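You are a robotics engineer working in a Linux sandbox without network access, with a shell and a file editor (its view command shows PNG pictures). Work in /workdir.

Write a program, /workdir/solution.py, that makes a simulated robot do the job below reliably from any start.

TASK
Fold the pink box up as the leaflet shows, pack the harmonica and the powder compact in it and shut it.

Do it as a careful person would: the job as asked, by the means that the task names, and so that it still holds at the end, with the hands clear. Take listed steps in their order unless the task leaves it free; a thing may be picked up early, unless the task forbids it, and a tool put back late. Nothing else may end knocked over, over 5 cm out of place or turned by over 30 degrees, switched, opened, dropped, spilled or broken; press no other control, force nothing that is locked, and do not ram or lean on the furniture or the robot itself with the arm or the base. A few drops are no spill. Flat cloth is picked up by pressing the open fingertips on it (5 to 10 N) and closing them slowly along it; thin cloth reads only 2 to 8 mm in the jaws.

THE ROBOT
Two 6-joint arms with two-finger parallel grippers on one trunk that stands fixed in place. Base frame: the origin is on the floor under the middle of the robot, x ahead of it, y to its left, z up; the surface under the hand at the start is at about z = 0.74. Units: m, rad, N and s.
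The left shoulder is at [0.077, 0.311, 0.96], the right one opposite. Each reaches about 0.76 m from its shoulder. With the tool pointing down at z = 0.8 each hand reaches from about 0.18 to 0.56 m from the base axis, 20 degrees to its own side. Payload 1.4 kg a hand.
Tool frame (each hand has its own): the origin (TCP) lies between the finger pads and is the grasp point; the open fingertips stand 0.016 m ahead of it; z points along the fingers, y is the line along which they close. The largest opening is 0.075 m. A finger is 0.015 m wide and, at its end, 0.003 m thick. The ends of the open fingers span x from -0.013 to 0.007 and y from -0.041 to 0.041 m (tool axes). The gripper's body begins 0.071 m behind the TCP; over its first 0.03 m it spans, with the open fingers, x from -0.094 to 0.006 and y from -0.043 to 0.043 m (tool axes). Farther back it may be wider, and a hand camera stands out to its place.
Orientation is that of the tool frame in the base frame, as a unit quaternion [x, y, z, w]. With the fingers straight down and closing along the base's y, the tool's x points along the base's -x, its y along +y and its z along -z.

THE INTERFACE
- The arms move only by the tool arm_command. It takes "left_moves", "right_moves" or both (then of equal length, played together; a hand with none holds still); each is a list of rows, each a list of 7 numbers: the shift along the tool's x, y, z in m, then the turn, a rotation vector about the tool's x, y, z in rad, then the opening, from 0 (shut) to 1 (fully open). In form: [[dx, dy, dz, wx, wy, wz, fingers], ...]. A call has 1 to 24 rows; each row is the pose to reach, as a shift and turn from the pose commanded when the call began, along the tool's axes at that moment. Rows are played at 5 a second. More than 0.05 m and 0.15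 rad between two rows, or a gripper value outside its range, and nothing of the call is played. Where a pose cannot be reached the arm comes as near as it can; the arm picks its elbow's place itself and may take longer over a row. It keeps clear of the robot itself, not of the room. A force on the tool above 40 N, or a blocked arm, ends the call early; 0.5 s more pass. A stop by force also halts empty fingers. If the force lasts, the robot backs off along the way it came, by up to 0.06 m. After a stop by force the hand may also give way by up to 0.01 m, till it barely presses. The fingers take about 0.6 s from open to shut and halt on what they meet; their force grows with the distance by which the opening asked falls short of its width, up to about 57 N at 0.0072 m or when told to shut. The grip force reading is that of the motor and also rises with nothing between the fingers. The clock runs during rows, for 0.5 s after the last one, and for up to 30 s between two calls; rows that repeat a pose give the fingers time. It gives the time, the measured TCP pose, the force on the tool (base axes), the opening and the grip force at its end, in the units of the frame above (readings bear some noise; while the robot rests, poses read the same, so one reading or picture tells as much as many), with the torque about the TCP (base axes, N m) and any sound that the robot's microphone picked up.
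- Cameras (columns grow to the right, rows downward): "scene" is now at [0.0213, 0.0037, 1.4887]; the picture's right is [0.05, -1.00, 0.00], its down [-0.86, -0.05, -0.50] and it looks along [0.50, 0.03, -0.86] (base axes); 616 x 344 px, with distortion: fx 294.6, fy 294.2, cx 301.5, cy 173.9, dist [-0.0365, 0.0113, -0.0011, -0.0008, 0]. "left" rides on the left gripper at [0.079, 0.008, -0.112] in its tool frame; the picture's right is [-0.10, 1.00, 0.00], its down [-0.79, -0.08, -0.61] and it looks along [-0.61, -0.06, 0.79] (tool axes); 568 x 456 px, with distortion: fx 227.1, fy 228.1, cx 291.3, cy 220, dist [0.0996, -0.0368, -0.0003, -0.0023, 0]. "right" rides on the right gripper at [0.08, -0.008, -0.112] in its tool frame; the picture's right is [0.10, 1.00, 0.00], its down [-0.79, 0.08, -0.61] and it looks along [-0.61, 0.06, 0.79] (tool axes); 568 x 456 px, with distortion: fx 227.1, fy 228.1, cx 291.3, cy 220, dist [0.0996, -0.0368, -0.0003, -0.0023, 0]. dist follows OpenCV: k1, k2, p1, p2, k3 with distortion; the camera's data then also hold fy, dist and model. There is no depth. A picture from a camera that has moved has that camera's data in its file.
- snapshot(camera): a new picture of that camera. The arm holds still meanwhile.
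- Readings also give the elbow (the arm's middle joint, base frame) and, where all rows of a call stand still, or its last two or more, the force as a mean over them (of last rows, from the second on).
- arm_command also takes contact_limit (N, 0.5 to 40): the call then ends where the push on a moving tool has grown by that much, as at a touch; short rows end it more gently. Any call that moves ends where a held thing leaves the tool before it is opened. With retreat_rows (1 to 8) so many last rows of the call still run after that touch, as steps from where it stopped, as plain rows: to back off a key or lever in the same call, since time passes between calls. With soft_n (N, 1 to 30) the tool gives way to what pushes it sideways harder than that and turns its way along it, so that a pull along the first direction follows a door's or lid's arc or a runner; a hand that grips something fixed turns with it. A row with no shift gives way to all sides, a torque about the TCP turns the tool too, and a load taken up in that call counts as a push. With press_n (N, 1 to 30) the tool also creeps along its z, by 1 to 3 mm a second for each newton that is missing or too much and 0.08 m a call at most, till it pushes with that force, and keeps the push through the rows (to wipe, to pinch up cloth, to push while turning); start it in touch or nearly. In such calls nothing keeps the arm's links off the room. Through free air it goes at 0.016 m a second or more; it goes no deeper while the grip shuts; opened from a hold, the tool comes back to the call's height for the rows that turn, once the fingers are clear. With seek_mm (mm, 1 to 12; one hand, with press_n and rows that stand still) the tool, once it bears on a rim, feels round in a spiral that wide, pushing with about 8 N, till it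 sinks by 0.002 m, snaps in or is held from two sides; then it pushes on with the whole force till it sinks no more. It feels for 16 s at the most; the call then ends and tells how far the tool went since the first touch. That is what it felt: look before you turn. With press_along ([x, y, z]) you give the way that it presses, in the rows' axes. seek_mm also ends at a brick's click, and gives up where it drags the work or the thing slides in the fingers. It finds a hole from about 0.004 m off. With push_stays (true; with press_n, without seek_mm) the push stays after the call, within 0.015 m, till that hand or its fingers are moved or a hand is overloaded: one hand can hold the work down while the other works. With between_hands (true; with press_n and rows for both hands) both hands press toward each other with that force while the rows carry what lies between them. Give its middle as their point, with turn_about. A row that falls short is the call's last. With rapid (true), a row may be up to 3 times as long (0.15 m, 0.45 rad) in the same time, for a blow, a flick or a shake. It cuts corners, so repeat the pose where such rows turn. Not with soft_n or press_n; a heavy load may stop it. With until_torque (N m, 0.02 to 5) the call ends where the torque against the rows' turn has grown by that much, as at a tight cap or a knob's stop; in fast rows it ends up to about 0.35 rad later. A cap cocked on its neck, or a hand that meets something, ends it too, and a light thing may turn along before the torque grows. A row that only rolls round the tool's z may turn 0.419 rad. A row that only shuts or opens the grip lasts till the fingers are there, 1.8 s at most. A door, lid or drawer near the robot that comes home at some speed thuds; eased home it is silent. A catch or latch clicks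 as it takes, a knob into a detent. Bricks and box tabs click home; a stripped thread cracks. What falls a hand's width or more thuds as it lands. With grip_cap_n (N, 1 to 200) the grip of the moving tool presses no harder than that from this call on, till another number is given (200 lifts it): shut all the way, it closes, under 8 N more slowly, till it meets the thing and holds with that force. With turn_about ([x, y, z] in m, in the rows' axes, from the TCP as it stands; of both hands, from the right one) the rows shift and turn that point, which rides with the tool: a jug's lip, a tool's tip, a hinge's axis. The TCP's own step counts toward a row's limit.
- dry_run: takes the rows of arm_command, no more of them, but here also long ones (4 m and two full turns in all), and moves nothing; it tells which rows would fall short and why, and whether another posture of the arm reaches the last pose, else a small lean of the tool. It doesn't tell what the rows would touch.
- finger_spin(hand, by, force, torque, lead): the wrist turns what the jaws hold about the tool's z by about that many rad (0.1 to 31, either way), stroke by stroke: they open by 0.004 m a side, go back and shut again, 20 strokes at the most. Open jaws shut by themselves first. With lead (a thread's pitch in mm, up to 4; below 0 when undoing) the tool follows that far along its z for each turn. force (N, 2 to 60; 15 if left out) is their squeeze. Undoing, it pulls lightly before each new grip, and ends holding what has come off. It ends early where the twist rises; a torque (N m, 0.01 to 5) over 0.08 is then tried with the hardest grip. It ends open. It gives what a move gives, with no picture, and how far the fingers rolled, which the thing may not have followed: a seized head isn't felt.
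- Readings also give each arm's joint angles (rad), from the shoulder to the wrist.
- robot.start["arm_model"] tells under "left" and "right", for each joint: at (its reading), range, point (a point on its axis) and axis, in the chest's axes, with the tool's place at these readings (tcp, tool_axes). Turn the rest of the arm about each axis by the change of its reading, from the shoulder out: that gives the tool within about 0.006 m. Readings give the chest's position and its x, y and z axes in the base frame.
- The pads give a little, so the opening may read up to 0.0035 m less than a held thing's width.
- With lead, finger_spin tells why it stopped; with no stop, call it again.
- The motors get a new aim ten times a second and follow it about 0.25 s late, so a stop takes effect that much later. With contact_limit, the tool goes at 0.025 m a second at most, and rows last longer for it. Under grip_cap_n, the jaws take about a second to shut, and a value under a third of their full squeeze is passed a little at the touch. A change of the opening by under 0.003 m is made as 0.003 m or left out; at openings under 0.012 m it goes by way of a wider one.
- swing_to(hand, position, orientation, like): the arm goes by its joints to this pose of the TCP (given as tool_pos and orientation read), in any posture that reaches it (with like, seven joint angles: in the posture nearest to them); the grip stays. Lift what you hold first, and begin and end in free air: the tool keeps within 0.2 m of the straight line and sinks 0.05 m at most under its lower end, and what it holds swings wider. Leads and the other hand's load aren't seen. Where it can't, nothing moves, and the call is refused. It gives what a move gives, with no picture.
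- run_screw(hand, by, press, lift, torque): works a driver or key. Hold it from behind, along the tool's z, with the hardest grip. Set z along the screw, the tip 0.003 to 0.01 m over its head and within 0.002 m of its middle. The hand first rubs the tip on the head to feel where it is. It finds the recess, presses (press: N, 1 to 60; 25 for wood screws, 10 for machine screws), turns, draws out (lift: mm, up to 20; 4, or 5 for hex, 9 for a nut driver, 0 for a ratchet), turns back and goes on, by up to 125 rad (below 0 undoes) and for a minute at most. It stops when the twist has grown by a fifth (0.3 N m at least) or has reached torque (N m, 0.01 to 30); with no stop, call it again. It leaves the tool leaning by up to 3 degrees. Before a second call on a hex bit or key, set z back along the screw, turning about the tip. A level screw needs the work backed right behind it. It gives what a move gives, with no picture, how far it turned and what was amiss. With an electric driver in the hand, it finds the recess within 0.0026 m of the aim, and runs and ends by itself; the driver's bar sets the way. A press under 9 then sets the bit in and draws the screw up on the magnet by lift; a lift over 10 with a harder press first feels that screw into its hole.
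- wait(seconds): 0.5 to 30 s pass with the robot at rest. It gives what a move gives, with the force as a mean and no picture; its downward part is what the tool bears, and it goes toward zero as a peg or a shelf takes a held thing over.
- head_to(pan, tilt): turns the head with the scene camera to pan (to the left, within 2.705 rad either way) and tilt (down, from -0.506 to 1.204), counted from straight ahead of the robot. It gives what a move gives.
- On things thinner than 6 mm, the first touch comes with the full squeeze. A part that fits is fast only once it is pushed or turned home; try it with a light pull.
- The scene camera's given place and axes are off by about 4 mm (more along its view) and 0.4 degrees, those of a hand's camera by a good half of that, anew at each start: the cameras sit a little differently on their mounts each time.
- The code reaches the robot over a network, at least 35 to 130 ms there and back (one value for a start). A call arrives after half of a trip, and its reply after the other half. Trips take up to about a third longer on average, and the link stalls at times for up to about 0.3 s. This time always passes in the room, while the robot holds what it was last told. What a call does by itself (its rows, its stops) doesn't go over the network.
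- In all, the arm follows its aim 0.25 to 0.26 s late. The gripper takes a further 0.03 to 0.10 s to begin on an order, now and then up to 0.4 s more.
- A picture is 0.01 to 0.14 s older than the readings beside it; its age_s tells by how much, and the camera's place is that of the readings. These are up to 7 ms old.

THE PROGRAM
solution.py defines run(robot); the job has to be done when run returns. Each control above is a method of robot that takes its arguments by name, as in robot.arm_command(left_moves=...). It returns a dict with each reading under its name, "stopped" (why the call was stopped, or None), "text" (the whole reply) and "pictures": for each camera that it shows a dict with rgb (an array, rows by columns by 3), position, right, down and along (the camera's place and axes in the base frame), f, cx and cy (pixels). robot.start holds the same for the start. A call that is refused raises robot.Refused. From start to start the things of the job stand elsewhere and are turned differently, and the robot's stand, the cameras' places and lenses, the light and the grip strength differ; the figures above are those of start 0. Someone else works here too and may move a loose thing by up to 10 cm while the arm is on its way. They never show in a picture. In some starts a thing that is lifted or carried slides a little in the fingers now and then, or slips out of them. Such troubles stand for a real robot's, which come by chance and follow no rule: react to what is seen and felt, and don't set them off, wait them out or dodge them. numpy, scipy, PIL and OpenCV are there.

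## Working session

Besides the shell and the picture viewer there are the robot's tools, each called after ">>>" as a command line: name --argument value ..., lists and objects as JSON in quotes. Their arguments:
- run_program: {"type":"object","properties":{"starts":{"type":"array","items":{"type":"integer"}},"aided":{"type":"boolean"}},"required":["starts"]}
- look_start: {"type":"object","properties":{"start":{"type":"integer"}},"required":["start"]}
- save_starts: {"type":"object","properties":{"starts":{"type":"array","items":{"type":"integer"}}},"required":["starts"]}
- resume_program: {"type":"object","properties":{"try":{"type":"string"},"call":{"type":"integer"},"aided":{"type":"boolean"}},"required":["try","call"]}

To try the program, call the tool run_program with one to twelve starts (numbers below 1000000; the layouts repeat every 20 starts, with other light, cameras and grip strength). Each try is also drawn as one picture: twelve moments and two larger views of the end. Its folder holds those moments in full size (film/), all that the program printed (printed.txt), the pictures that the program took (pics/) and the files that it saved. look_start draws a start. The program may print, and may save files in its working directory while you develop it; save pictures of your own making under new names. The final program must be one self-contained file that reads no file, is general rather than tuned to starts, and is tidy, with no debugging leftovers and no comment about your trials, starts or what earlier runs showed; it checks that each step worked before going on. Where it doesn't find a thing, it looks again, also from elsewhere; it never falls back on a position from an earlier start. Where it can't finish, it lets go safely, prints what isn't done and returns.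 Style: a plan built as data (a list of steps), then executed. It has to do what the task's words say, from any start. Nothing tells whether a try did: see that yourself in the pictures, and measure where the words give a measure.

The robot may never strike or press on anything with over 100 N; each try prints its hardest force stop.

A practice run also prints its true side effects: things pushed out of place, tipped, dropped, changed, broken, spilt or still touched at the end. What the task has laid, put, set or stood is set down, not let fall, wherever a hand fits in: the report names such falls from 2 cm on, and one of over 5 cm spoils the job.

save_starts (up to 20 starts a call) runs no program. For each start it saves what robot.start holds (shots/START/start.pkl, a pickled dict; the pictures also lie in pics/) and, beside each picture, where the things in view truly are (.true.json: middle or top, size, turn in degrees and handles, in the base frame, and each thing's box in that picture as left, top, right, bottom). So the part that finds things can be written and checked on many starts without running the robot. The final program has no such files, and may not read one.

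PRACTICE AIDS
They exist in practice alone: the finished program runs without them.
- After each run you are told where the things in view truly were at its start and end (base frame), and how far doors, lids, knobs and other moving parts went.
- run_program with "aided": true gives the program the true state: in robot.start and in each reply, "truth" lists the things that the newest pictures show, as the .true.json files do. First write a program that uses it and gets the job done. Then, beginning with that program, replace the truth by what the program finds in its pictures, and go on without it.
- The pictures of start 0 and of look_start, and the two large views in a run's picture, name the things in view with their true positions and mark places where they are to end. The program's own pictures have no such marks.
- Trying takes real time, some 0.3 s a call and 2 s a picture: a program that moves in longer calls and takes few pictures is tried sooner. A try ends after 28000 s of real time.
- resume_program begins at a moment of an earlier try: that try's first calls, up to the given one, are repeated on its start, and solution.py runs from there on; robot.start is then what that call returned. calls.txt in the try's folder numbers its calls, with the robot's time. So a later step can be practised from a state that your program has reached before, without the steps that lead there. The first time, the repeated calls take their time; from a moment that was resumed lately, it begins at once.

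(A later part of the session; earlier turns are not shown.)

>>> run_program --starts '[20,21,22,24,25,26,29,30,32,36]' --aided true

```text
start 20: the program ran to its end; ended at 451 s after 259 calls; force stops 1, the hardest at 40 N; side effects: none; picture: runs/083_start20/film.png
truly, at the start (base frame, m): pink box middle [0.389, -0.023, 0.741], turned 36.0 degrees; harmonica middle [0.61, 0.224, 0.749], turned -73.0 degrees; pink box inside top [0.388, -0.022, 0.743], turned 36.0 degrees; powder compact middle [0.628, -0.155, 0.748], turned -79.0 degrees; pink box left front ear middle [0.36, -0.171, 0.741], turned to -0.0 degrees (shut 90.0, open 0.0); pink box left side middle [0.299, -0.089, 0.741], turned to 0.0 degrees (shut 90.0, open 0.0); cedar ring middle [0.385, 0.505, 0.79], turned -81.0 degrees; folded orange t-shirt middle [0.386, 0.51, 0.771], turned -89.0 degrees; folded red t-shirt middle [0.385, 0.502, 0.75], turned -91.0 degrees; pink box left back ear middle [0.239, -0.006, 0.741], turned to 0.0 degrees (shut 90.0, open 0.0); pink box front wall middle [0.452, -0.109, 0.741], turned to -0.0 degrees (shut 90.0, open 0.0); pink box wall top middle [0.471, -0.135, 0.741], turned to -0.0 degrees (shut 90.0, open 0.0); pink box inner wall middle [0.49, -0.162, 0.741], turned to -0.0 degrees (shut 90.0, open 0.0); pink box back wall middle [0.327, 0.063, 0.741], turned to -0.0 degrees (shut 90.0, open 0.0); cedar block middle [0.345, -0.435, 0.779], turned -73.0 degrees; folded grey shorts middle [0.386, -0.432, 0.763], turned -89.0 degrees
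truly, at the end (base frame, m): pink box middle [0.361, 0.023, 0.741], turned 18.0 degrees; harmonica middle [0.61, 0.224, 0.749], turned -73.0 degrees; pink box inside top [0.361, 0.025, 0.743], turned 18.0 degrees; powder compact middle [0.628, -0.155, 0.748], turned -79.0 degrees; cedar block middle [0.345, -0.435, 0.779], turned -73.0 degrees; brush middle [0.42, -0.435, 0.784], turned -88.0 degrees; folded grey shorts middle [0.386, -0.432, 0.763], turned -89.0 degrees; pink box lid flap middle [0.265, 0.311, 0.742], turned to 0.1 degrees (shut 90.0, open 0.0); cedar ring middle [0.385, 0.505, 0.79], turned -81.0 degrees; folded black shorts middle [0.373, -0.442, 0.747], turned -91.0 degrees; folded orange t-shirt middle [0.386, 0.51, 0.771], turned -89.0 degrees; pink box right lid wing middle [0.389, 0.254, 0.742], turned to 0.6 degrees (shut 90.0, open 0.0); pink box lid middle [0.296, 0.22, 0.742], turned to -0.1 degrees (shut 90.0, open 0.0); folded red t-shirt middle [0.385, 0.502, 0.75], turned -91.0 degrees; pink box left lid wing middle [0.2, 0.192, 0.742], turned to 0.1 degrees (shut 90.0, open 0.0); pink box back wall middle [0.328, 0.124, 0.742], turned to 0.1 degrees (shut 90.0, open 0.0)
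truly, parts that move: pink box left front ear turns from 90 (shut) to 0 (open) degrees: -0 at the start, -33.1 to 162 on the way, 89.6 at the end; pink box left side turns from 90 (shut) to 0 (open) degrees: 0 at the start, 0 to 150.7 on the way, 88.4 at the end; pink box left back ear turns from 90 (shut) to 0 (open) degrees: 0 at the start, -33.3 to 172.1 on the way, 91 at the end; pink box front wall turns from 90 (shut) to 0 (open) degrees: -0 at the start, -1.2 to 90.5 on the way, 89.6 at the end; pink box wall top turns from 90 (shut) to 0 (open) degrees: -0 at the start, -0.6 to 97.1 on the way, 69.8 at the end; pink box inner wall turns from 90 (shut) to 0 (open) degrees: -0 at the start, -0 to 109.9 on the way, 106.1 at the end; pink box back wall turns from 90 (shut) to 0 (open) degrees: -0 at the start, -0.9 to 0.4 on the way, 0.1 at the end; pink box lid flap turns from 90 (shut) to 0 (open) degrees: 0 at the start, 0 to 0.2 on the way, 0.1 at the end
#225 Trouble while trying to roll the inner wall in: the right arm was stopped: stopped in row 2 (right hand): the force on the tool passed its limit at 40 N (the readings are from after the stop); the commanded pose is now the measured one
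#252 Trouble while trying to roll the inner wall in: the inner wall does not lie against the front wall
#252 GAVE UP 13

start 21: the program ran to its end; ended at 345 s after 215 calls; force stops 1, the hardest at 40 N; side effects: none; picture: runs/083_start21/film.png
truly, at the start (base frame, m): pink box middle [0.393, -0.014, 0.741], turned 14.0 degrees; harmonica middle [0.552, 0.121, 0.749], turned 92.0 degrees; pink box inside top [0.393, -0.012, 0.743], turned 14.0 degrees; powder compact middle [0.6, -0.224, 0.748], turned -90.0 degrees; cedar block middle [0.295, -0.485, 0.779], turned -73.0 degrees; brush middle [0.37, -0.485, 0.784], turned -88.0 degrees; folded grey shorts middle [0.336, -0.482, 0.763], turned -89.0 degrees; folded black shorts middle [0.323, -0.492, 0.747], turned -91.0 degrees; cedar ring middle [0.335, 0.455, 0.79], turned -81.0 degrees; folded orange t-shirt middle [0.336, 0.46, 0.771], turned -89.0 degrees; folded red t-shirt middle [0.335, 0.452, 0.75], turned -91.0 degrees; pink box lid flap middle [0.318, 0.281, 0.741], turned to 0.0 degrees (shut 90.0, open 0.0); green t-shirt middle [0.57, -0.451, 0.776], its own corners (two of the hem, then the upper outer ends) [[0.491, -0.455, 0.745], [0.563, -0.447, 0.745], [0.619, -0.549, 0.745], [0.515, -0.374, 0.745]], the middle of its top edge [0.654, -0.474, 0.749], 21% lying open; white tray middle [0.567, -0.46, 0.765], turned -90.0 degrees; pink box lid middle [0.342, 0.187, 0.741], turned to 0.0 degrees (shut 90.0, open 0.0); blue shorts middle [0.571, 0.43, 0.775], its own corners (two of the hem, then the upper outer ends) [[0.522, 0.446, 0.745], [0.564, 0.33, 0.745], [0.605, 0.379, 0.745], [0.602, 0.423, 0.745]], the middle of its top edge [0.665, 0.459, 0.749],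 26% lying open
truly, at the end (base frame, m): pink box middle [0.37, -0.009, 0.742], turned 25.0 degrees; harmonica middle [0.552, 0.121, 0.749], turned 92.0 degrees; pink box inside top [0.369, -0.007, 0.743], turned 25.0 degrees; powder compact middle [0.6, -0.224, 0.748], turned -90.0 degrees; cedar ring middle [0.335, 0.455, 0.79], turned -81.0 degrees; folded orange t-shirt middle [0.336, 0.46, 0.771], turned -89.0 degrees; cedar block middle [0.295, -0.485, 0.779], turned -73.0 degrees; brush middle [0.37, -0.485, 0.784], turned -88.0 degrees; folded grey shorts middle [0.336, -0.482, 0.763], turned -89.0 degrees; folded red t-shirt middle [0.335, 0.452, 0.75], turned -91.0 degrees; pink box lid flap middle [0.239, 0.266, 0.742], turned to 0.3 degrees (shut 90.0, open 0.0); folded black shorts middle [0.323, -0.492, 0.747], turned -91.0 degrees; pink box right lid wing middle [0.369, 0.224, 0.742], turned to 0.2 degrees (shut 90.0, open 0.0); pink box lid middle [0.281, 0.179, 0.742], turned to -0.0 degrees (shut 90.0, open 0.0); pink box inner wall middle [0.442, -0.161, 0.753], turned to 22.6 degrees (shut 90.0, open 0.0); pink box right back ear middle [0.408, 0.122, 0.771], turned to -15.5 degrees (shut 90.0, open 0.0)
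truly, parts that move: pink box lid flap turns from 90 (shut) to 0 (open) degrees: 0 at the start, 0 to 0.4 on the way, 0.3 at the end; pink box lid turns from 90 (shut) to 0 (open) degrees: 0 at the start, -0.3 to 1.5 on the way, -0 at the end; pink box left front ear turns from 90 (shut) to 0 (open) degrees: -0 at the start, -34.1 to 162.1 on the way, 86.1 at the end; pink box inner wall turns from 90 (shut) to 0 (open) degrees: -0 at the start, -0 to 54.1 on the way, 22.6 at the end; pink box wall top turns from 90 (shut) to 0 (open) degrees: -0 at the start, -0.5 to 6.4 on the way, 0.9 at the end; pink box right lid wing turns from 90 (shut) to 0 (open) degrees: 0 at the start, 0 to 0.3 on the way, 0.2 at the end; pink box left lid wing turns from 90 (shut) to 0 (open) degrees: 0 at the start, 0 to 0.2 on the way, 0.2 at the end; pink box back wall turns from 90 (shut) to 0 (open) degrees: -0 at the start, -0.8 to 0.5 on the way, 0 at the end
#109 Trouble while trying to fold the far side up: the left arm was stopped: stopped in row 5 (right hand): the force on the tool passed its limit at 40 N (the readings are from after the stop); the commanded pose is now the measured one
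#205 Trouble while trying to fold the near back ear in: the left arm was stopped: a pose is out of reach
#207 Trouble while trying to fold the near back ear in: the left arm was stopped: a pose is out of reach
#207 GAVE UP 10

start 22: the program ran to its end; ended at 442 s after 258 calls; force stops 1, the hardest at 40 N; side effects: none; picture: runs/083_start22/film.png
truly, at the start (base frame, m): pink box middle [0.351, 0.049, 0.741], turned 17.0 degrees; harmonica middle [0.492, 0.267, 0.749], turned 100.0 degrees; pink box inside top [0.35, 0.051, 0.743], turned 17.0 degrees; powder compact middle [0.555, -0.123, 0.748], turned -64.0 degrees; pink box right back ear middle [0.426, 0.181, 0.741], turned to 0.0 degrees (shut 90.0, open 0.0); brush middle [0.32, -0.385, 0.784], turned -88.0 degrees; pink box back wall middle [0.319, 0.151, 0.741], turned to -0.0 degrees (shut 90.0, open 0.0); pink box right lid wing middle [0.382, 0.28, 0.741], turned to 0.0 degrees (shut 90.0, open 0.0); cedar block middle [0.245, -0.385, 0.779], turned -73.0 degrees; pink box lid middle [0.289, 0.247, 0.741], turned to 0.0 degrees (shut 90.0, open 0.0); folded grey shorts middle [0.286, -0.382, 0.763], turned -89.0 degrees; folded black shorts middle [0.273, -0.392, 0.747], turned -91.0 degrees; pink box right side middle [0.457, 0.083, 0.741], turned to -0.0 degrees (shut 90.0, open 0.0); pink box lid flap middle [0.26, 0.339, 0.741], turned to 0.0 degrees (shut 90.0, open 0.0); pink box left lid wing middle [0.193, 0.22, 0.741], turned to 0.0 degrees (shut 90.0, open 0.0); pink box left back ear middle [0.214, 0.114, 0.741], turned to 0.0 degrees (shut 90.0, open 0.0)
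truly, at the end (base frame, m): pink box middle [0.358, 0.052, 0.741], turned 13.0 degrees; harmonica middle [0.492, 0.267, 0.749], turned 100.0 degrees; pink box inside top [0.358, 0.053, 0.743], turned 13.0 degrees; powder compact middle [0.555, -0.123, 0.748], turned -64.0 degrees; brush middle [0.32, -0.385, 0.784], turned -88.0 degrees; cedar block middle [0.245, -0.385, 0.779], turned -73.0 degrees; folded grey shorts middle [0.286, -0.382, 0.763], turned -89.0 degrees; folded black shorts middle [0.273, -0.392, 0.747], turned -91.0 degrees; pink box lid flap middle [0.289, 0.347, 0.742], turned to 0.1 degrees (shut 90.0, open 0.0); pink box lid middle [0.311, 0.254, 0.742], turned to -0.1 degrees (shut 90.0, open 0.0); cedar ring middle [0.285, 0.555, 0.79], turned -81.0 degrees; pink box right lid wing middle [0.407, 0.28, 0.742], turned to 0.4 degrees (shut 90.0, open 0.0); pink box left lid wing middle [0.213, 0.234, 0.742], turned to 0.3 degrees (shut 90.0, open 0.0); folded orange t-shirt middle [0.286, 0.56, 0.771], turned -89.0 degrees; green t-shirt middle [0.515, -0.34, 0.776], its own corners (two of the hem, then the upper outer ends) [[0.436, -0.342, 0.745], [0.509, -0.336, 0.745], [0.56, -0.441, 0.745], [0.464, -0.261, 0.745]], the middle of its top edge [0.598, -0.367, 0.749], 20% lying open; folded red t-shirt middle [0.285, 0.552, 0.75], turned -91.0 degrees
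truly, parts that move: pink box right back ear turns from 90 (shut) to 0 (open) degrees: 0 at the start, -33.5 to 172 on the way, 90.6 at the end; pink box back wall turns from 90 (shut) to 0 (open) degrees: -0 at the start, -1.2 to 0.5 on the way, 0.1 at the end; pink box right lid wing turns from 90 (shut) to 0 (open) degrees: 0 at the start, 0 to 0.4 on the way, 0.4 at the end; pink box lid turns from 90 (shut) to 0 (open) degrees: 0 at the start, -0.3 to 1.3 on the way, -0.1 at the end; pink box right side turns from 90 (shut) to 0 (open) degrees: -0 at the start, -0 to 150.7 on the way, 89.3 at the end; pink box lid flap turns from 90 (shut) to 0 (open) degrees: 0 at the start, 0 to 0.2 on the way, 0.1 at the end; pink box left lid wing turns from 90 (shut) to 0 (open) degrees: 0 at the start, 0 to 0.4 on the way, 0.3 at the end; pink box left back ear turns from 90 (shut) to 0 (open) degrees: 0 at the start, -33.8 to 172.1 on the way, 90.6 at the end
#224 Trouble while trying to roll the inner wall in: the right arm was stopped: stopped in row 4 (right hand): the force on the tool passed its limit at 40 N (the readings are from after the stop); the commanded pose is now the measured one
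#251 Trouble while trying to roll the inner wall in: the inner wall does not lie against the front wall
#251 GAVE UP 13

start 24: the program ran to its end; ended at 517 s after 299 calls; force stops 2, the hardest at 40 N; side effects: none; picture: runs/083_start24/film.png
truly, at the start (base frame, m): pink box middle [0.399, 0.114, 0.741], turned 19.0 degrees; harmonica middle [0.577, 0.249, 0.749], turned 132.0 degrees; pink box inside top [0.398, 0.116, 0.743], turned 19.0 degrees; powder compact middle [0.606, -0.133, 0.748], turned -73.0 degrees; cedar block middle [0.295, -0.385, 0.779], turned -73.0 degrees; brush middle [0.37, -0.385, 0.784], turned -88.0 degrees; folded grey shorts middle [0.336, -0.382, 0.763], turned -89.0 degrees; folded black shorts middle [0.323, -0.392, 0.747], turned -91.0 degrees; pink box back wall middle [0.364, 0.214, 0.741], turned to -0.0 degrees (shut 90.0, open 0.0); pink box left back ear middle [0.26, 0.174, 0.741], turned to 0.0 degrees (shut 90.0, open 0.0); pink box lid middle [0.331, 0.31, 0.741], turned to 0.0 degrees (shut 90.0, open 0.0); pink box left lid wing middle [0.236, 0.28, 0.741], turned to 0.0 degrees (shut 90.0, open 0.0); pink box right back ear middle [0.47, 0.247, 0.741], turned to 0.0 degrees (shut 90.0, open 0.0); pink box left side middle [0.294, 0.077, 0.741], turned to -0.0 degrees (shut 90.0, open 0.0); pink box right lid wing middle [0.423, 0.346, 0.741], turned to 0.0 degrees (shut 90.0, open 0.0); pink box lid flap middle [0.299, 0.401, 0.741], turned to 0.0 degrees (shut 90.0, open 0.0)
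truly, at the end (base frame, m): pink box middle [0.349, 0.055, 0.741], turned 13.0 degrees; harmonica middle [0.577, 0.249, 0.749], turned 132.0 degrees; pink box inside top [0.349, 0.057, 0.743], turned 13.0 degrees; powder compact middle [0.606, -0.133, 0.748], turned -73.0 degrees; cedar block middle [0.295, -0.385, 0.779], turned -73.0 degrees; brush middle [0.37, -0.385, 0.784], turned -88.0 degrees; folded grey shorts middle [0.336, -0.382, 0.763], turned -89.0 degrees; folded black shorts middle [0.323, -0.392, 0.747], turned -91.0 degrees; pink box lid flap middle [0.283, 0.351, 0.742], turned to 0.1 degrees (shut 90.0, open 0.0); pink box lid middle [0.304, 0.257, 0.742], turned to -0.1 degrees (shut 90.0, open 0.0); pink box right lid wing middle [0.4, 0.282, 0.742], turned to 0.9 degrees (shut 90.0, open 0.0); cedar ring middle [0.335, 0.555, 0.79], turned -81.0 degrees; pink box left lid wing middle [0.206, 0.239, 0.742], turned to 0.2 degrees (shut 90.0, open 0.0); folded orange t-shirt middle [0.336, 0.56, 0.771], turned -89.0 degrees; folded red t-shirt middle [0.335, 0.552, 0.75], turned -91.0 degrees; pink box back wall middle [0.326, 0.159, 0.742], turned to 0.1 degrees (shut 90.0, open 0.0)
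truly, parts that move: pink box back wall turns from 90 (shut) to 0 (open) degrees: -0 at the start, -0.8 to 0.7 on the way, 0.1 at the end; pink box left back ear turns from 90 (shut) to 0 (open) degrees: 0 at the start, -34.2 to 172.1 on the way, 89.9 at the end; pink box lid turns from 90 (shut) to 0 (open) degrees: 0 at the start, -0.5 to 1.2 on the way, -0.1 at the end; pink box left lid wing turns from 90 (shut) to 0 (open) degrees: 0 at the start, 0 to 0.3 on the way, 0.2 at the end; pink box right back ear turns from 90 (shut) to 0 (open) degrees: 0 at the start, -25.4 to 172.1 on the way, 90.5 at the end; pink box left side turns from 90 (shut) to 0 (open) degrees: -0 at the start, -0 to 150.9 on the way, 86.4 at the end; pink box right lid wing turns from 90 (shut) to 0 (open) degrees: 0 at the start, 0 to 0.9 on the way, 0.9 at the end; pink box lid flap turns from 90 (shut) to 0 (open) degrees: 0 at the start, 0 to 0.2 on the way, 0.1 at the end
#107 Trouble while trying to fold the far side up: the left arm was stopped: stopped in row 4 (right hand): the force on the tool passed its limit at 40 N (the readings are from after the stop); the commanded pose is now the measured one
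#165 Trouble while trying to lift the inner wall's edge: the right arm was stopped: stopped in row 7 (right hand): the force on the tool passed its limit at 40 N (the readings are from after the stop); the commanded pose is now the measured one
#275 Trouble while trying to press the tabs home: the inner wall does not lie against the front wall
#292 Trouble while trying to press the tabs home: the inner wall does not lie against the front wall
#292 GAVE UP 14

start 25: the program ran to its end; ended at 507 s after 285 calls; force stops 2, the hardest at 40 N; side effects: none; picture: runs/083_start25/film.png
truly, at the start (base frame, m): pink box middle [0.324, -0.017, 0.741], turned 27.0 degrees; harmonica middle [0.487, 0.274, 0.749], turned -79.0 degrees; pink box inside top [0.323, -0.015, 0.743], turned 27.0 degrees; powder compact middle [0.518, -0.156, 0.748], turned -71.0 degrees; pink box wall top middle [0.387, -0.141, 0.741], turned to -0.0 degrees (shut 90.0, open 0.0); pink box inner wall middle [0.402, -0.17, 0.741], turned to -0.0 degrees (shut 90.0, open 0.0); pink box front wall middle [0.372, -0.111, 0.741], turned to -0.0 degrees (shut 90.0, open 0.0); pink box left front ear middle [0.272, -0.159, 0.741], turned to -0.0 degrees (shut 90.0, open 0.0); cedar ring middle [0.285, 0.555, 0.79], turned -81.0 degrees; folded orange t-shirt middle [0.286, 0.56, 0.771], turned -89.0 degrees; pink box right front ear middle [0.469, -0.058, 0.741], turned to -0.0 degrees (shut 90.0, open 0.0); pink box left side middle [0.225, -0.067, 0.741], turned to -0.0 degrees (shut 90.0, open 0.0); brush middle [0.32, -0.385, 0.784], turned -88.0 degrees; folded red t-shirt middle [0.285, 0.552, 0.75], turned -91.0 degrees; folded grey shorts middle [0.286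, -0.382, 0.763], turned -89.0 degrees; cedar block middle [0.245, -0.385, 0.779], turned -73.0 degrees
truly, at the end (base frame, m): pink box middle [0.354, 0.042, 0.741], turned 15.0 degrees; harmonica middle [0.487, 0.274, 0.749], turned -79.0 degrees; pink box inside top [0.354, 0.043, 0.743], turned 15.0 degrees; powder compact middle [0.545, -0.145, 0.748], turned -129.0 degrees; brush middle [0.32, -0.385, 0.784], turned -88.0 degrees; cedar block middle [0.245, -0.385, 0.779], turned -73.0 degrees; folded grey shorts middle [0.286, -0.382, 0.763], turned -89.0 degrees; folded black shorts middle [0.273, -0.392, 0.747], turned -91.0 degrees; pink box lid flap middle [0.278, 0.336, 0.742], turned to 0.3 degrees (shut 90.0, open 0.0); pink box lid middle [0.302, 0.242, 0.742], turned to -0.0 degrees (shut 90.0, open 0.0); cedar ring middle [0.285, 0.555, 0.79], turned -81.0 degrees; pink box right lid wing middle [0.398, 0.271, 0.742], turned to 0.3 degrees (shut 90.0, open 0.0); folded orange t-shirt middle [0.286, 0.56, 0.771], turned -89.0 degrees; pink box left lid wing middle [0.205, 0.221, 0.742], turned to 0.2 degrees (shut 90.0, open 0.0); green t-shirt middle [0.52, -0.351, 0.776], its own corners (two of the hem, then the upper outer ends) [[0.441, -0.355, 0.745], [0.513, -0.347, 0.745], [0.569, -0.449, 0.745], [0.465, -0.274, 0.745]], the middle of its top edge [0.604, -0.374, 0.749], 21% lying open; folded red t-shirt middle [0.285, 0.552, 0.75], turned -91.0 degrees
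truly, parts that move: pink box wall top turns from 90 (shut) to 0 (open) degrees: -0 at the start, -0.5 to 97 on the way, 45.6 at the end; pink box inner wall turns from 90 (shut) to 0 (open) degrees: -0 at the start, -0 to 123.1 on the way, 68.5 at the end; pink box front wall turns from 90 (shut) to 0 (open) degrees: -0 at the start, -0.5 to 90.5 on the way, 51.7 at the end; pink box left front ear turns from 90 (shut) to 0 (open) degrees: -0 at the start, -34.6 to 162 on the way, 86.4 at the end; pink box right front ear turns from 90 (shut) to 0 (open) degrees: -0 at the start, -34.7 to 158.6 on the way, 85.8 at the end; pink box left side turns from 90 (shut) to 0 (open) degrees: -0 at the start, -0 to 151.1 on the way, 87.3 at the end; pink box right lid wing turns from 90 (shut) to 0 (open) degrees: 0 at the start, 0 to 0.3 on the way, 0.3 at the end; pink box lid flap turns from 90 (shut) to 0 (open) degrees: 0 at the start, 0 to 0.3 on the way, 0.3 at the end
#249 Trouble while trying to roll the inner wall in: the right arm was stopped: stopped in row 2 (right hand): the force on the tool passed its limit at 40 N (the readings are from after the stop); the commanded pose is now the measured one
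#278 Trouble while trying to roll the inner wall in: the right arm was stopped: stopped in row 6 (right hand): the force on the tool passed its limit at 40 N (the readings are from after the stop); the commanded pose is now the measured one
#278 GAVE UP 13

start 26: the program ran to its end; ended at 508 s after 302 calls; force stops 2, the hardest at 40 N; side effects: none; picture: runs/083_start26/film.png
truly, at the start (base frame, m): pink box middle [0.325, -0.097, 0.741], turned 26.0 degrees; harmonica middle [0.525, 0.135, 0.749], turned 163.0 degrees; pink box inside top [0.324, -0.096, 0.743], turned 26.0 degrees; powder compact middle [0.547, -0.206, 0.748], turned -85.0 degrees; cedar ring middle [0.285, 0.455, 0.79], turned -81.0 degrees; folded orange t-shirt middle [0.286, 0.46, 0.771], turned -89.0 degrees; folded red t-shirt middle [0.285, 0.452, 0.75], turned -91.0 degrees; pink box front wall middle [0.372, -0.192, 0.741], turned to -0.0 degrees (shut 90.0, open 0.0); pink box wall top middle [0.387, -0.222, 0.741], turned to -0.0 degrees (shut 90.0, open 0.0); pink box left front ear middle [0.271, -0.239, 0.741], turned to -0.0 degrees (shut 90.0, open 0.0); pink box inner wall middle [0.402, -0.251, 0.741], turned to -0.0 degrees (shut 90.0, open 0.0); pink box left side middle [0.226, -0.147, 0.741], turned to -0.0 degrees (shut 90.0, open 0.0); pink box right front ear middle [0.47, -0.14, 0.741], turned to -0.0 degrees (shut 90.0, open 0.0); pink box right side middle [0.425, -0.048, 0.741], turned to -0.0 degrees (shut 90.0, open 0.0); blue shorts middle [0.521, 0.43, 0.775], its own corners (two of the hem, then the upper outer ends) [[0.472, 0.446, 0.745], [0.514, 0.33, 0.745], [0.555, 0.378, 0.745], [0.552, 0.423, 0.745]], the middle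 of its top edge [0.615, 0.459, 0.749], 26% lying open; tub middle [0.517, 0.43, 0.777], turned -90.0 degrees
truly, at the end (base frame, m): pink box middle [0.362, -0.008, 0.742], turned 24.0 degrees; harmonica middle [0.514, 0.146, 0.749], turned 135.0 degrees; pink box inside top [0.362, -0.006, 0.743], turned 24.0 degrees; powder compact middle [0.549, -0.224, 0.748], turned -25.0 degrees; cedar ring middle [0.285, 0.455, 0.79], turned -81.0 degrees; folded orange t-shirt middle [0.286, 0.46, 0.771], turned -89.0 degrees; brush middle [0.32, -0.485, 0.784], turned -88.0 degrees; cedar block middle [0.245, -0.485, 0.779], turned -73.0 degrees; folded grey shorts middle [0.286, -0.482, 0.763], turned -89.0 degrees; folded red t-shirt middle [0.285, 0.452, 0.75], turned -91.0 degrees; pink box lid flap middle [0.24, 0.27, 0.742], turned to 0.3 degrees (shut 90.0, open 0.0); folded black shorts middle [0.273, -0.492, 0.747], turned -91.0 degrees; pink box right lid wing middle [0.368, 0.225, 0.742], turned to 1.0 degrees (shut 90.0, open 0.0); pink box lid middle [0.279, 0.182, 0.741], turned to 0.0 degrees (shut 90.0, open 0.0); blue shorts middle [0.521, 0.43, 0.775], its own corners (two of the hem, then the upper outer ends) [[0.472, 0.446, 0.745], [0.514, 0.33, 0.745], [0.555, 0.378, 0.745], [0.552, 0.423, 0.745]], the middle of its top edge [0.615, 0.459, 0.749], 26% lying open; green t-shirt middle [0.52, -0.451, 0.776], its own corners (two of the hem, then the upper outer ends) [[0.441, -0.455, 0.745], [0.513, -0.447, 0.745], [0.569, -0.549, 0.745], [0.465, -0.374, 0.745]], the middle of its top edge [0.604, -0.474, 0.749], 21% lying open
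truly, parts that move: pink box front wall turns from 90 (shut) to 0 (open) degrees: -0 at the start, -0.3 to 90.5 on the way, 89.6 at the end; pink box wall top turns from 90 (shut) to 0 (open) degrees: -0 at the start, -0.4 to 97.2 on the way, 80.4 at the end; pink box left front ear turns from 90 (shut) to 0 (open) degrees: -0 at the start, -36 to 162.2 on the way, 89.6 at the end; pink box inner wall turns from 90 (shut) to 0 (open) degrees: -0 at the start, -0 to 107.4 on the way, 98.8 at the end; pink box left side turns from 90 (shut) to 0 (open) degrees: -0 at the start, -0 to 151.5 on the way, 88.7 at the end; pink box right front ear turns from 90 (shut) to 0 (open) degrees: -0 at the start, -34.5 to 158.5 on the way, 89.9 at the end; pink box right side turns from 90 (shut) to 0 (open) degrees: -0 at the start, -0 to 150.9 on the way, 88.6 at the end; pink box right back ear turns from 90 (shut) to 0 (open) degrees: 0 at the start, -34.8 to 172 on the way, 90.6 at the end
#265 Trouble while trying to roll the inner wall in: the right arm was stopped: stopped in row 2 (right hand): the force on the tool passed its limit at 40 N (the readings are from after the stop); the commanded pose is now the measured one
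#295 Trouble while trying to roll the inner wall in: the right arm was stopped: stopped in row 2 (right hand): the force on the tool passed its limit at 40 N (the readings are from after the stop); the commanded pose is now the measured one
#295 GAVE UP 13

start 29: the program ran to its end; ended at 452 s after 265 calls; force stops 0; side effects: none; picture: runs/083_start29/film.png
truly, at the start (base frame, m): pink box middle [0.331, -0.015, 0.741], turned 0.0 degrees; harmonica middle [0.513, 0.227, 0.749], turned 18.0 degrees; pink box inside top [0.331, -0.013, 0.743], turned 0.0 degrees; powder compact middle [0.532, -0.206, 0.748], turned -120.0 degrees; cedar ring middle [0.285, 0.505, 0.79], turned -81.0 degrees; folded orange t-shirt middle [0.286, 0.51, 0.771], turned -89.0 degrees; cedar block middle [0.245, -0.435, 0.779], turned -73.0 degrees; brush middle [0.32, -0.435, 0.784], turned -88.0 degrees; folded red t-shirt middle [0.285, 0.502, 0.75], turned -91.0 degrees; folded grey shorts middle [0.286, -0.432, 0.763], turned -89.0 degrees; folded black shorts middle [0.273, -0.442, 0.747], turned -91.0 degrees; pink box lid flap middle [0.333, 0.289, 0.741], turned to 0.0 degrees (shut 90.0, open 0.0); blue shorts middle [0.521, 0.48, 0.775], its own corners (two of the hem, then the upper outer ends) [[0.472, 0.496, 0.745], [0.514, 0.38, 0.745], [0.555, 0.428, 0.745], [0.552, 0.473, 0.745]], the middle of its top edge [0.615, 0.509, 0.749], 26% lying open; tub middle [0.517, 0.48, 0.777], turned -90.0 degrees; green t-shirt middle [0.52, -0.401, 0.776], its own corners (two of the hem, then the upper outer ends) [[0.441, -0.405, 0.745], [0.513, -0.397, 0.745], [0.569, -0.499, 0.745], [0.465, -0.324, 0.745]], the middle of its top edge [0.604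, -0.424, 0.749], 21% lying open; white tray middle [0.517, -0.41, 0.765], turned -90.0 degrees
truly, at the end (base frame, m): pink box middle [0.364, 0.022, 0.741], turned 17.0 degrees; harmonica middle [0.513, 0.227, 0.749], turned 18.0 degrees; pink box inside top [0.364, 0.023, 0.743], turned 17.0 degrees; powder compact middle [0.532, -0.206, 0.748], turned -120.0 degrees; brush middle [0.32, -0.435, 0.784], turned -88.0 degrees; cedar block middle [0.245, -0.435, 0.779], turned -73.0 degrees; folded grey shorts middle [0.286, -0.432, 0.763], turned -89.0 degrees; cedar ring middle [0.285, 0.505, 0.79], turned -81.0 degrees; folded black shorts middle [0.273, -0.442, 0.747], turned -91.0 degrees; pink box lid flap middle [0.274, 0.311, 0.742], turned to 0.1 degrees (shut 90.0, open 0.0); folded orange t-shirt middle [0.286, 0.51, 0.771], turned -89.0 degrees; folded red t-shirt middle [0.285, 0.502, 0.75], turned -91.0 degrees; pink box lid middle [0.303, 0.22, 0.742], turned to -0.1 degrees (shut 90.0, open 0.0); pink box right lid wing middle [0.396, 0.253, 0.742], turned to 0.2 degrees (shut 90.0, open 0.0); green t-shirt middle [0.52, -0.401, 0.776], its own corners (two of the hem, then the upper outer ends) [[0.441, -0.405, 0.745], [0.513, -0.397, 0.745], [0.569, -0.499, 0.745], [0.465, -0.324, 0.745]], the middle of its top edge [0.604, -0.424, 0.749], 21% lying open; pink box left lid wing middle [0.207, 0.193, 0.742], turned to 0.4 degrees (shut 90.0, open 0.0)
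truly, parts that move: pink box lid flap turns from 90 (shut) to 0 (open) degrees: 0 at the start, 0 to 0.2 on the way, 0.1 at the end; pink box inner wall turns from 90 (shut) to 0 (open) degrees: -0 at the start, -0 to 48.8 on the way, 21.8 at the end; pink box wall top turns from 90 (shut) to 0 (open) degrees: -0 at the start, -0.4 to 48.9 on the way, 25 at the end; pink box lid turns from 90 (shut) to 0 (open) degrees: 0 at the start, -0.3 to 0.7 on the way, -0.1 at the end; pink box left lid wing turns from 90 (shut) to 0 (open) degrees: 0 at the start, 0 to 0.5 on the way, 0.4 at the end; pink box back wall turns from 90 (shut) to 0 (open) degrees: -0 at the start, -1.4 to 1.1 on the way, 0.1 at the end; pink box left back ear turns from 90 (shut) to 0 (open) degrees: 0 at the start, -1.2 to 172.1 on the way, 91 at the end; pink box right back ear turns from 90 (shut) to 0 (open) degrees: 0 at the start, -36.2 to 172 on the way, 90.6 at the end
#82 Trouble while trying to fold the near side up: a pose is out of the left arm's reach
#231 Trouble while trying to roll the inner wall in: the inner wall does not lie against the front wall
#258 Trouble while trying to roll the inner wall in: the inner wall does not lie against the front wall
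#258 GAVE UP 13

start 30: the program ran to its end; ended at 714 s after 425 calls; force stops 1, the hardest at 40 N; side effects: none; picture: runs/083_start30/film.png
truly, at the start (base frame, m): pink box middle [0.351, 0.054, 0.741], turned 23.0 degrees; harmonica middle [0.589, 0.187, 0.749], turned -7.0 degrees; pink box inside top [0.35, 0.056, 0.743], turned 23.0 degrees; powder compact middle [0.608, -0.156, 0.748], turned -63.0 degrees; cedar block middle [0.295, -0.435, 0.779], turned -73.0 degrees; brush middle [0.37, -0.435, 0.784], turned -88.0 degrees; cedar ring middle [0.335, 0.505, 0.79], turned -81.0 degrees; folded grey shorts middle [0.336, -0.432, 0.763], turned -89.0 degrees; folded black shorts middle [0.323, -0.442, 0.747], turned -91.0 degrees; folded orange t-shirt middle [0.336, 0.51, 0.771], turned -89.0 degrees; folded red t-shirt middle [0.335, 0.502, 0.75], turned -91.0 degrees; pink box lid flap middle [0.232, 0.333, 0.741], turned to 0.0 degrees (shut 90.0, open 0.0); pink box right lid wing middle [0.359, 0.287, 0.741], turned to 0.0 degrees (shut 90.0, open 0.0); pink box lid middle [0.269, 0.245, 0.741], turned to -0.0 degrees (shut 90.0, open 0.0); green t-shirt middle [0.57, -0.401, 0.776], its own corners (two of the hem, then the upper outer ends) [[0.491, -0.405, 0.745], [0.563, -0.397, 0.745], [0.619, -0.499, 0.745], [0.515, -0.324, 0.745]], the middle of its top edge [0.654, -0.424, 0.749], 21% lying open; white tray middle [0.567, -0.41, 0.765], turned -90.0 degrees
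truly, at the end (base frame, m): pink box middle [0.37, -0.076, 0.741], turned -4.0 degrees; harmonica middle [0.368, -0.048, 0.752], turned -3.0 degrees; pink box inside top [0.37, -0.074, 0.743], turned -4.0 degrees; cedar block middle [0.295, -0.435, 0.779], turned -73.0 degrees; brush middle [0.37, -0.435, 0.784], turned -88.0 degrees; folded grey shorts middle [0.336, -0.432, 0.763], turned -89.0 degrees; cedar ring middle [0.335, 0.505, 0.79], turned -81.0 degrees; folded black shorts middle [0.323, -0.442, 0.747], turned -91.0 degrees; folded orange t-shirt middle [0.336, 0.51, 0.771], turned -89.0 degrees; folded red t-shirt middle [0.335, 0.502, 0.75], turned -91.0 degrees; pink box wall top middle [0.364, -0.149, 0.801], turned to 82.3 degrees (shut 90.0, open 0.0); pink box left front ear middle [0.312, -0.145, 0.771], turned to 89.6 degrees (shut 90.0, open 0.0); pink box front wall middle [0.364, -0.152, 0.771], turned to 89.6 degrees (shut 90.0, open 0.0); pink box inner wall middle [0.365, -0.145, 0.772], turned to 97.0 degrees (shut 90.0, open 0.0); pink box lid flap middle [0.365, -0.141, 0.775], turned to 87.6 degrees (shut 90.0, open 0.0); green t-shirt middle [0.57, -0.401, 0.776], its own corners (two of the hem, then the upper outer ends) [[0.491, -0.405, 0.745], [0.563, -0.397, 0.745], [0.619, -0.499, 0.745], [0.515, -0.324, 0.745]], the middle of its top edge [0.654, -0.424, 0.749], 21% lying open
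truly, parts that move: pink box lid flap turns from 90 (shut) to 0 (open) degrees: 0 at the start, 0 to 138.8 on the way, 87.6 at the end; pink box right lid wing turns from 90 (shut) to 0 (open) degrees: 0 at the start, 0 to 172 on the way, 97.4 at the end; pink box lid turns from 90 (shut) to 0 (open) degrees: -0 at the start, -4.5 to 92.3 on the way, 92.3 at the end; pink box left lid wing turns from 90 (shut) to 0 (open) degrees: 0 at the start, 0 to 172 on the way, 96.6 at the end; pink box right back ear turns from 90 (shut) to 0 (open) degrees: 0 at the start, -34.8 to 172 on the way, 89.5 at the end; pink box back wall turns from 90 (shut) to 0 (open) degrees: -0 at the start, -1.1 to 90.5 on the way, 87.9 at the end; pink box right side turns from 90 (shut) to 0 (open) degrees: -0 at the start, -0 to 151.1 on the way, 89.9 at the end; pink box left back ear turns from 90 (shut) to 0 (open) degrees: 0 at the start, -34.3 to 172.1 on the way, 89.9 at the end
#238 Trouble while trying to press the tabs home: the right arm was stopped: stopped in row 2 (right hand): the force on the tool passed its limit at 40 N (the readings are from after the stop); the commanded pose is now the measured one
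#424 reached the end 424

start 32: the program ran to its end; ended at 791 s after 454 calls; force stops 1, the hardest at 40 N; side effects: none; picture: runs/083_start32/film.png
truly, at the start (base frame, m): pink box middle [0.345, -0.061, 0.741], turned 7.0 degrees; harmonica middle [0.579, 0.163, 0.749], turned -152.0 degrees; pink box inside top [0.345, -0.059, 0.743], turned 7.0 degrees; powder compact middle [0.607, -0.176, 0.748], turned -69.0 degrees; cedar ring middle [0.335, 0.455, 0.79], turned -81.0 degrees; folded orange t-shirt middle [0.336, 0.46, 0.771], turned -89.0 degrees; folded red t-shirt middle [0.335, 0.452, 0.75], turned -91.0 degrees; pink box left side middle [0.235, -0.075, 0.741], turned to -0.0 degrees (shut 90.0, open 0.0); pink box left front ear middle [0.248, -0.177, 0.741], turned to -0.0 degrees (shut 90.0, open 0.0); pink box front wall middle [0.359, -0.166, 0.741], turned to -0.0 degrees (shut 90.0, open 0.0); pink box wall top middle [0.363, -0.199, 0.741], turned to -0.0 degrees (shut 90.0, open 0.0); pink box left back ear middle [0.222, 0.027, 0.741], turned to 0.0 degrees (shut 90.0, open 0.0); pink box inner wall middle [0.367, -0.231, 0.741], turned to -0.0 degrees (shut 90.0, open 0.0); pink box lid flap middle [0.306, 0.24, 0.741], turned to 0.0 degrees (shut 90.0, open 0.0); pink box back wall middle [0.332, 0.045, 0.741], turned to -0.0 degrees (shut 90.0, open 0.0); pink box right side middle [0.455, -0.047, 0.741], turned to -0.0 degrees (shut 90.0, open 0.0)
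truly, at the end (base frame, m): pink box middle [0.37, -0.1, 0.741], turned -4.0 degrees; harmonica middle [0.369, -0.07, 0.752], turned -4.0 degrees; cedar ring middle [0.335, 0.455, 0.79], turned -81.0 degrees; folded orange t-shirt middle [0.336, 0.46, 0.771], turned -89.0 degrees; cedar block middle [0.295, -0.485, 0.779], turned -73.0 degrees; brush middle [0.37, -0.485, 0.784], turned -88.0 degrees; folded grey shorts middle [0.336, -0.482, 0.763], turned -89.0 degrees; folded red t-shirt middle [0.335, 0.452, 0.75], turned -91.0 degrees; pink box wall top middle [0.365, -0.173, 0.801], turned to 81.5 degrees (shut 90.0, open 0.0); folded black shorts middle [0.323, -0.492, 0.747], turned -91.0 degrees; pink box left front ear middle [0.313, -0.17, 0.771], turned to 89.6 degrees (shut 90.0, open 0.0); pink box front wall middle [0.365, -0.176, 0.771], turned to 89.6 degrees (shut 90.0, open 0.0); pink box inner wall middle [0.365, -0.169, 0.772], turned to 97.7 degrees (shut 90.0, open 0.0); pink box lid flap middle [0.366, -0.165, 0.775], turned to 87.6 degrees (shut 90.0, open 0.0); pink box lid middle [0.37, -0.093, 0.8], turned to 92.2 degrees (shut 90.0, open 0.0); pink box left lid wing middle [0.296, -0.091, 0.778], turned to 96.4 degrees (shut 90.0, open 0.0)
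truly, parts that move: pink box left side turns from 90 (shut) to 0 (open) degrees: -0 at the start, -0 to 151.6 on the way, 89.7 at the end; pink box left front ear turns from 90 (shut) to 0 (open) degrees: -0 at the start, -36.6 to 162 on the way, 89.6 at the end; pink box front wall turns from 90 (shut) to 0 (open) degrees: -0 at the start, -0.3 to 90.5 on the way, 89.6 at the end; pink box wall top turns from 90 (shut) to 0 (open) degrees: -0 at the start, -0.4 to 97.7 on the way, 81.5 at the end; pink box left back ear turns from 90 (shut) to 0 (open) degrees: 0 at the start, -36.9 to 172.1 on the way, 90 at the end; pink box inner wall turns from 90 (shut) to 0 (open) degrees: -0 at the start, -0 to 109.3 on the way, 97.7 at the end; pink box lid flap turns from 90 (shut) to 0 (open) degrees: 0 at the start, 0 to 140.7 on the way, 87.6 at the end; pink box back wall turns from 90 (shut) to 0 (open) degrees: -0 at the start, -0.9 to 90.4 on the way, 87.9 at the end
#226 Trouble while trying to roll the inner wall in: the right arm was stopped: stopped in row 2 (right hand): the force on the tool passed its limit at 40 N (the readings are from after the stop); the commanded pose is now the measured one
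#453 reached the end 453

start 36: the program ran to its end; ended at 461 s after 260 calls; force stops 1, the hardest at 40 N; side effects: none; picture: runs/083_start36/film.png
truly, at the start (base frame, m): pink box middle [0.419, 0.035, 0.741], turned -14.0 degrees; harmonica middle [0.587, 0.359, 0.749], turned -105.0 degrees; pink box inside top [0.42, 0.037, 0.743], turned -14.0 degrees; powder compact middle [0.61, -0.089, 0.748], turned -106.0 degrees; cedar block middle [0.295, -0.335, 0.779], turned -73.0 degrees; brush middle [0.37, -0.335, 0.784], turned -88.0 degrees; cedar ring middle [0.335, 0.605, 0.79], turned -81.0 degrees; folded grey shorts middle [0.336, -0.332, 0.763], turned -89.0 degrees; folded black shorts middle [0.323, -0.342, 0.747], turned -91.0 degrees; folded orange t-shirt middle [0.336, 0.61, 0.771], turned -89.0 degrees; folded red t-shirt middle [0.335, 0.602, 0.75], turned -91.0 degrees; pink box left lid wing middle [0.375, 0.264, 0.741], turned to 0.0 degrees (shut 90.0, open 0.0); green t-shirt middle [0.57, -0.301, 0.776], its own corners (two of the hem, then the upper outer ends) [[0.491, -0.305, 0.745], [0.563, -0.297, 0.745], [0.619, -0.399, 0.745], [0.515, -0.224, 0.745]], the middle of its top edge [0.654, -0.324, 0.749], 21% lying open; pink box lid flap middle [0.494, 0.329, 0.741], turned to 0.0 degrees (shut 90.0, open 0.0); white tray middle [0.567, -0.31, 0.765], turned -90.0 degrees; pink box inner wall middle [0.377, -0.131, 0.741], turned to -0.0 degrees (shut 90.0, open 0.0)
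truly, at the end (base frame, m): pink box middle [0.382, 0.073, 0.741], turned 6.0 degrees; harmonica middle [0.587, 0.359, 0.749], turned -105.0 degrees; pink box inside top [0.382, 0.075, 0.743], turned 6.0 degrees; powder compact middle [0.61, -0.089, 0.748], turned -106.0 degrees; cedar block middle [0.295, -0.335, 0.779], turned -73.0 degrees; brush middle [0.37, -0.335, 0.784], turned -88.0 degrees; folded grey shorts middle [0.336, -0.332, 0.763], turned -89.0 degrees; folded black shorts middle [0.323, -0.342, 0.747], turned -91.0 degrees; pink box lid flap middle [0.35, 0.375, 0.742], turned to 0.5 degrees (shut 90.0, open 0.0); pink box left lid wing middle [0.261, 0.272, 0.742], turned to 0.5 degrees (shut 90.0, open 0.0); pink box lid middle [0.361, 0.279, 0.741], turned to -0.0 degrees (shut 90.0, open 0.0); pink box right lid wing middle [0.459, 0.293, 0.742], turned to 0.6 degrees (shut 90.0, open 0.0); pink box left back ear middle [0.322, 0.14, 0.771], turned to 90.5 degrees (shut 90.0, open 0.0); pink box back wall middle [0.371, 0.179, 0.741], turned to 0.0 degrees (shut 90.0, open 0.0); cedar ring middle [0.335, 0.605, 0.79], turned -81.0 degrees; pink box right back ear middle [0.427, 0.151, 0.771], turned to 90.6 degrees (shut 90.0, open 0.0)
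truly, parts that move: pink box left lid wing turns from 90 (shut) to 0 (open) degrees: 0 at the start, 0 to 0.6 on the way, 0.5 at the end; pink box lid flap turns from 90 (shut) to 0 (open) degrees: 0 at the start, 0 to 0.5 on the way, 0.5 at the end; pink box inner wall turns from 90 (shut) to 0 (open) degrees: -0 at the start, -0 to 110 on the way, 89.6 at the end; pink box wall top turns from 90 (shut) to 0 (open) degrees: -0 at the start, -0.4 to 97.9 on the way, 89.7 at the end; pink box left back ear turns from 90 (shut) to 0 (open) degrees: 0 at the start, -31.5 to 172 on the way, 90.5 at the end; pink box lid turns from 90 (shut) to 0 (open) degrees: 0 at the start, -0.4 to 1.8 on the way, -0 at the end; pink box back wall turns from 90 (shut) to 0 (open) degrees: -0 at the start, -2.5 to 0.3 on the way, 0 at the end; pink box left side turns from 90 (shut) to 0 (open) degrees: -0 at the start, -0 to 150.1 on the way, 89.2 at the end
#226 Trouble while trying to roll the inner wall in: the right arm was stopped: stopped in row 2 (right hand): the force on the tool passed its limit at 40 N (the readings are from after the stop); the commanded pose is now the measured one
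#253 Trouble while trying to roll the inner wall in: the inner wall does not lie against the front wall
#253 GAVE UP 13
```

```bash
cd /workdir; cat dev/lg.sh; for s in 20 22 30 32 36; do echo "--- $s"; dev/lg.sh 083_start$s '== 13' '== 15' | grep -E 'bear_down|STOP|click|roll_in:[89]|roll_in:1[0-9]|seat_tabs|==' | cut -c1-150 | head -16; done
```

```text
#!/bin/bash
# lg.sh RUN [from-regex [to-regex]]
r=$(ls -d /workdir/runs/${1#-}* | tail -1)
grep -v "touch_down\|let_go\|#[0-9]*     box([-0-9,]*)$" $r/log.txt | cut -c1-170 | sed -n "/${2:-.}/,/${3:-NEVER}/p"
--- 20
== 13 roll the inner wall in @205 t=364.1
  #213 STOP stopped in row 2 (right hand): the held thing left the tool; the commanded pose is now the measured one
#218 roll_in:8 l at [82 28 38] off [ 0 -2 -4] o [ 1 -1  0] F [-4 -3 11] gap 2.0 g57
#222 roll_in:10 r at [-38 -75  19] off [ 0 -2  7] o [0 0 0] F [ 3 -1  2] gap 8.4 g50
#223 bear_down:6 r at [-39 -75  16] off [-1 -2 12] o [0 0 0] F [ 0 -1 24] gap 8.4 g51
  #224 STOP stopped in row 2 (right hand): the force on the tool passed its limit at 40 N (the readings are from after the stop); the commanded pose i
#225 bear_down:7 r at [-38 -78   6] off [0 0 0] o [0 0 0] F [ 2  2 -1] gap 18.3 g0
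#248 roll_in:8 l at [83 36 38] off [ 0  6 -4] o [1 0 1] F [-5  3 18] gap 2.0 g57
#252 roll_in:10 r at [-40 -66  62] off [-2  7 50] o [2 0 0] F [ 0  1 23] gap 0.0 g44
--- 22
== 13 roll the inner wall in @204 t=355.1
  #212 STOP stopped in row 2 (right hand): the held thing left the tool; the commanded pose is now the measured one
#217 roll_in:8 l at [80 28 35] off [-3 -2 -7] o [ 1 -1 -1] F [-2 -5 11] gap 2.1 g55
#221 roll_in:10 r at [-37 -74  19] off [ 1 -1  7] o [0 0 0] F [3 2 3] gap 8.5 g46
#222 bear_down:6 r at [-38 -74  15] off [ 0 -1 11] o [0 1 0] F [ 2  0 24] gap 8.5 g46
  #223 STOP stopped in row 4 (right hand): the force on the tool passed its limit at 40 N (the readings are from after the stop); the commanded pose i
#224 bear_down:7 r at [-40 -78   6] off [0 0 0] o [0 0 0] F [0 1 0] gap 26.5 g0
  #243 ! heard: click, click
#247 roll_in:8 l at [81 35 37] off [-1  5 -5] o [1 0 0] F [-3  0 16] gap 2.1 g55
#251 roll_in:10 r at [-42 -67  60] off [-4  6 48] o [2 1 0] F [-1 -1 21] gap 0.0 g42
--- 30
== 13 roll the inner wall in @204 t=353.9
  #212 STOP stopped in row 2 (right hand): the held thing left the tool; the commanded pose is now the measured one
#217 roll_in:8 l at [81 29 38] off [-1 -1 -4] o [ 1 -1  0] F [-2 -4  9] gap 2.0 g51
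#221 roll_in:10 r at [-36 -74  17] off [ 2 -1  5] o [0 0 0] F [4 1 1] gap 8.5 g50
#222 bear_down:6 r at [-37 -75  14] off [ 1 -2 10] o [0 0 0] F [ 0  0 22] gap 8.5 g51
#223 bear_down:7 r at [-37 -82   5] off [ 1 -9  1] o [-1  0  0] F [ 2 -1  3] gap 36.4 g0
#224 bear_down:8 r at [-35 -78  85] off [ 3 -5  0] o [-1  0  0] F [ 0  0 -2] gap 44.5 g0
== 14 press the tabs home @224 t=381.4
#225 seat_tabs:4 l at [82 32 38] off [-1  2 -4] o [ 1 -1  0] F [-1 -4 12] gap 2.0 g51
#228 seat_tabs:7 r at [-38 -74  18] off [ 0 -1 -2] o [0 0 0] F [-1  0  1] gap 8.5 g50
#229 bear_down:6 r at [-38 -74  15] off [ 0 -1 11] o [-1  0  0] F [ 1  0 24] gap 8.5 g50
#230 bear_down:7 r at [-38 -82   5] off [ 0 -9  1] o [-2  0  0] F [ 1 -2  4] gap 36.2 g0
#231 bear_down:8 r at [-37 -78  83] off [ 1 -5 -2] o [-1  0  0] F [ 1  0 -2] gap 45.2 g0
#232 seat_tabs:4 l at [82 32 38] off [ 0  2 -4] o [1 0 0] F [ 0 -5 13] gap 2.0 g51
  #235 ! heard: click, click
#235 seat_tabs:7 r at [-39 -75  20] off [-1 -2  0] o [0 0 0] F [ 0 -1  1] gap 8.6 g51
--- 32
== 13 roll the inner wall in @206 t=365.7
  #214 STOP stopped in row 2 (right hand): the held thing left the tool; the commanded pose is now the measured one
#219 roll_in:8 l at [81 30 37] off [-2  0 -5] o [ 1 -2  0] F [ 0 -6 12] gap 1.9 g55
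#223 roll_in:10 r at [-37 -73  17] off [1 0 5] o [ 0  0 -1] F [3 1 2] gap 8.5 g56
#224 bear_down:6 r at [-37 -72  15] off [ 1  1 11] o [0 0 0] F [ 0  0 24] gap 8.5 g54
  #225 STOP stopped in row 2 (right hand): the force on the tool passed its limit at 40 N (the readings are from after the stop); the commanded pose i
#226 bear_down:7 r at [-36 -73   6] off [0 0 0] o [0 0 0] F [3 2 0] gap 15.9 g0
  #245 ! heard: click, click
#249 roll_in:8 l at [82 35 37] off [ 0  5 -5] o [1 0 0] F [-4  3 16] gap 1.9 g55
#253 roll_in:10 r at [-39 -70  10] off [-1  3 -2] o [0 0 0] F [2 2 0] gap 8.5 g55
#254 bear_down:6 r at [-38 -70   8] off [0 3 4] o [0 0 0] F [-3  2 21] gap 8.5 g54
#255 bear_down:7 r at [-38 -76   5] off [ 0 -3  1] o [0 0 0] F [1 0 3] gap 35.5 g0
#256 bear_down:8 r at [-39 -78  86] off [-1 -5  1] o [0 0 0] F [ 0  0 -2] gap 44.4 g0
== 14 press the tabs home @256 t=442.6
== 15 make room for the lid @256 t=442.6
--- 36
== 13 roll the inner wall in @206 t=366.0
  #213 STOP stopped in row 2 (right hand): the held thing left the tool; the commanded pose is now the measured one
#219 roll_in:8 l at [80 27 35] off [-3 -3 -7] o [ 1 -1 -1] F [-1 -3 10] gap 2.0 g58
#223 roll_in:10 r at [-37 -73  16] off [1 0 4] o [0 0 0] F [3 2 2] gap 8.8 g21
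#224 bear_down:6 r at [-37 -72  12] off [1 1 8] o [0 0 0] F [-1 -1 23] gap 8.4 g58
  #225 STOP stopped in row 2 (right hand): the force on the tool passed its limit at 40 N (the readings are from after the stop); the commanded pose i
#226 bear_down:7 r at [-36 -74   6] off [0 0 0] o [0 0 0] F [1 1 0] gap 18.4 g0
  #245 ! heard: click, click
#249 roll_in:8 l at [79 35 35] off [-4  5 -7] o [1 1 0] F [-3  1 15] gap 2.0 g58
#253 roll_in:10 r at [-42 -67  60] off [-4  6 48] o [2 1 0] F [ 1  0 18] gap 0.0 g40
```

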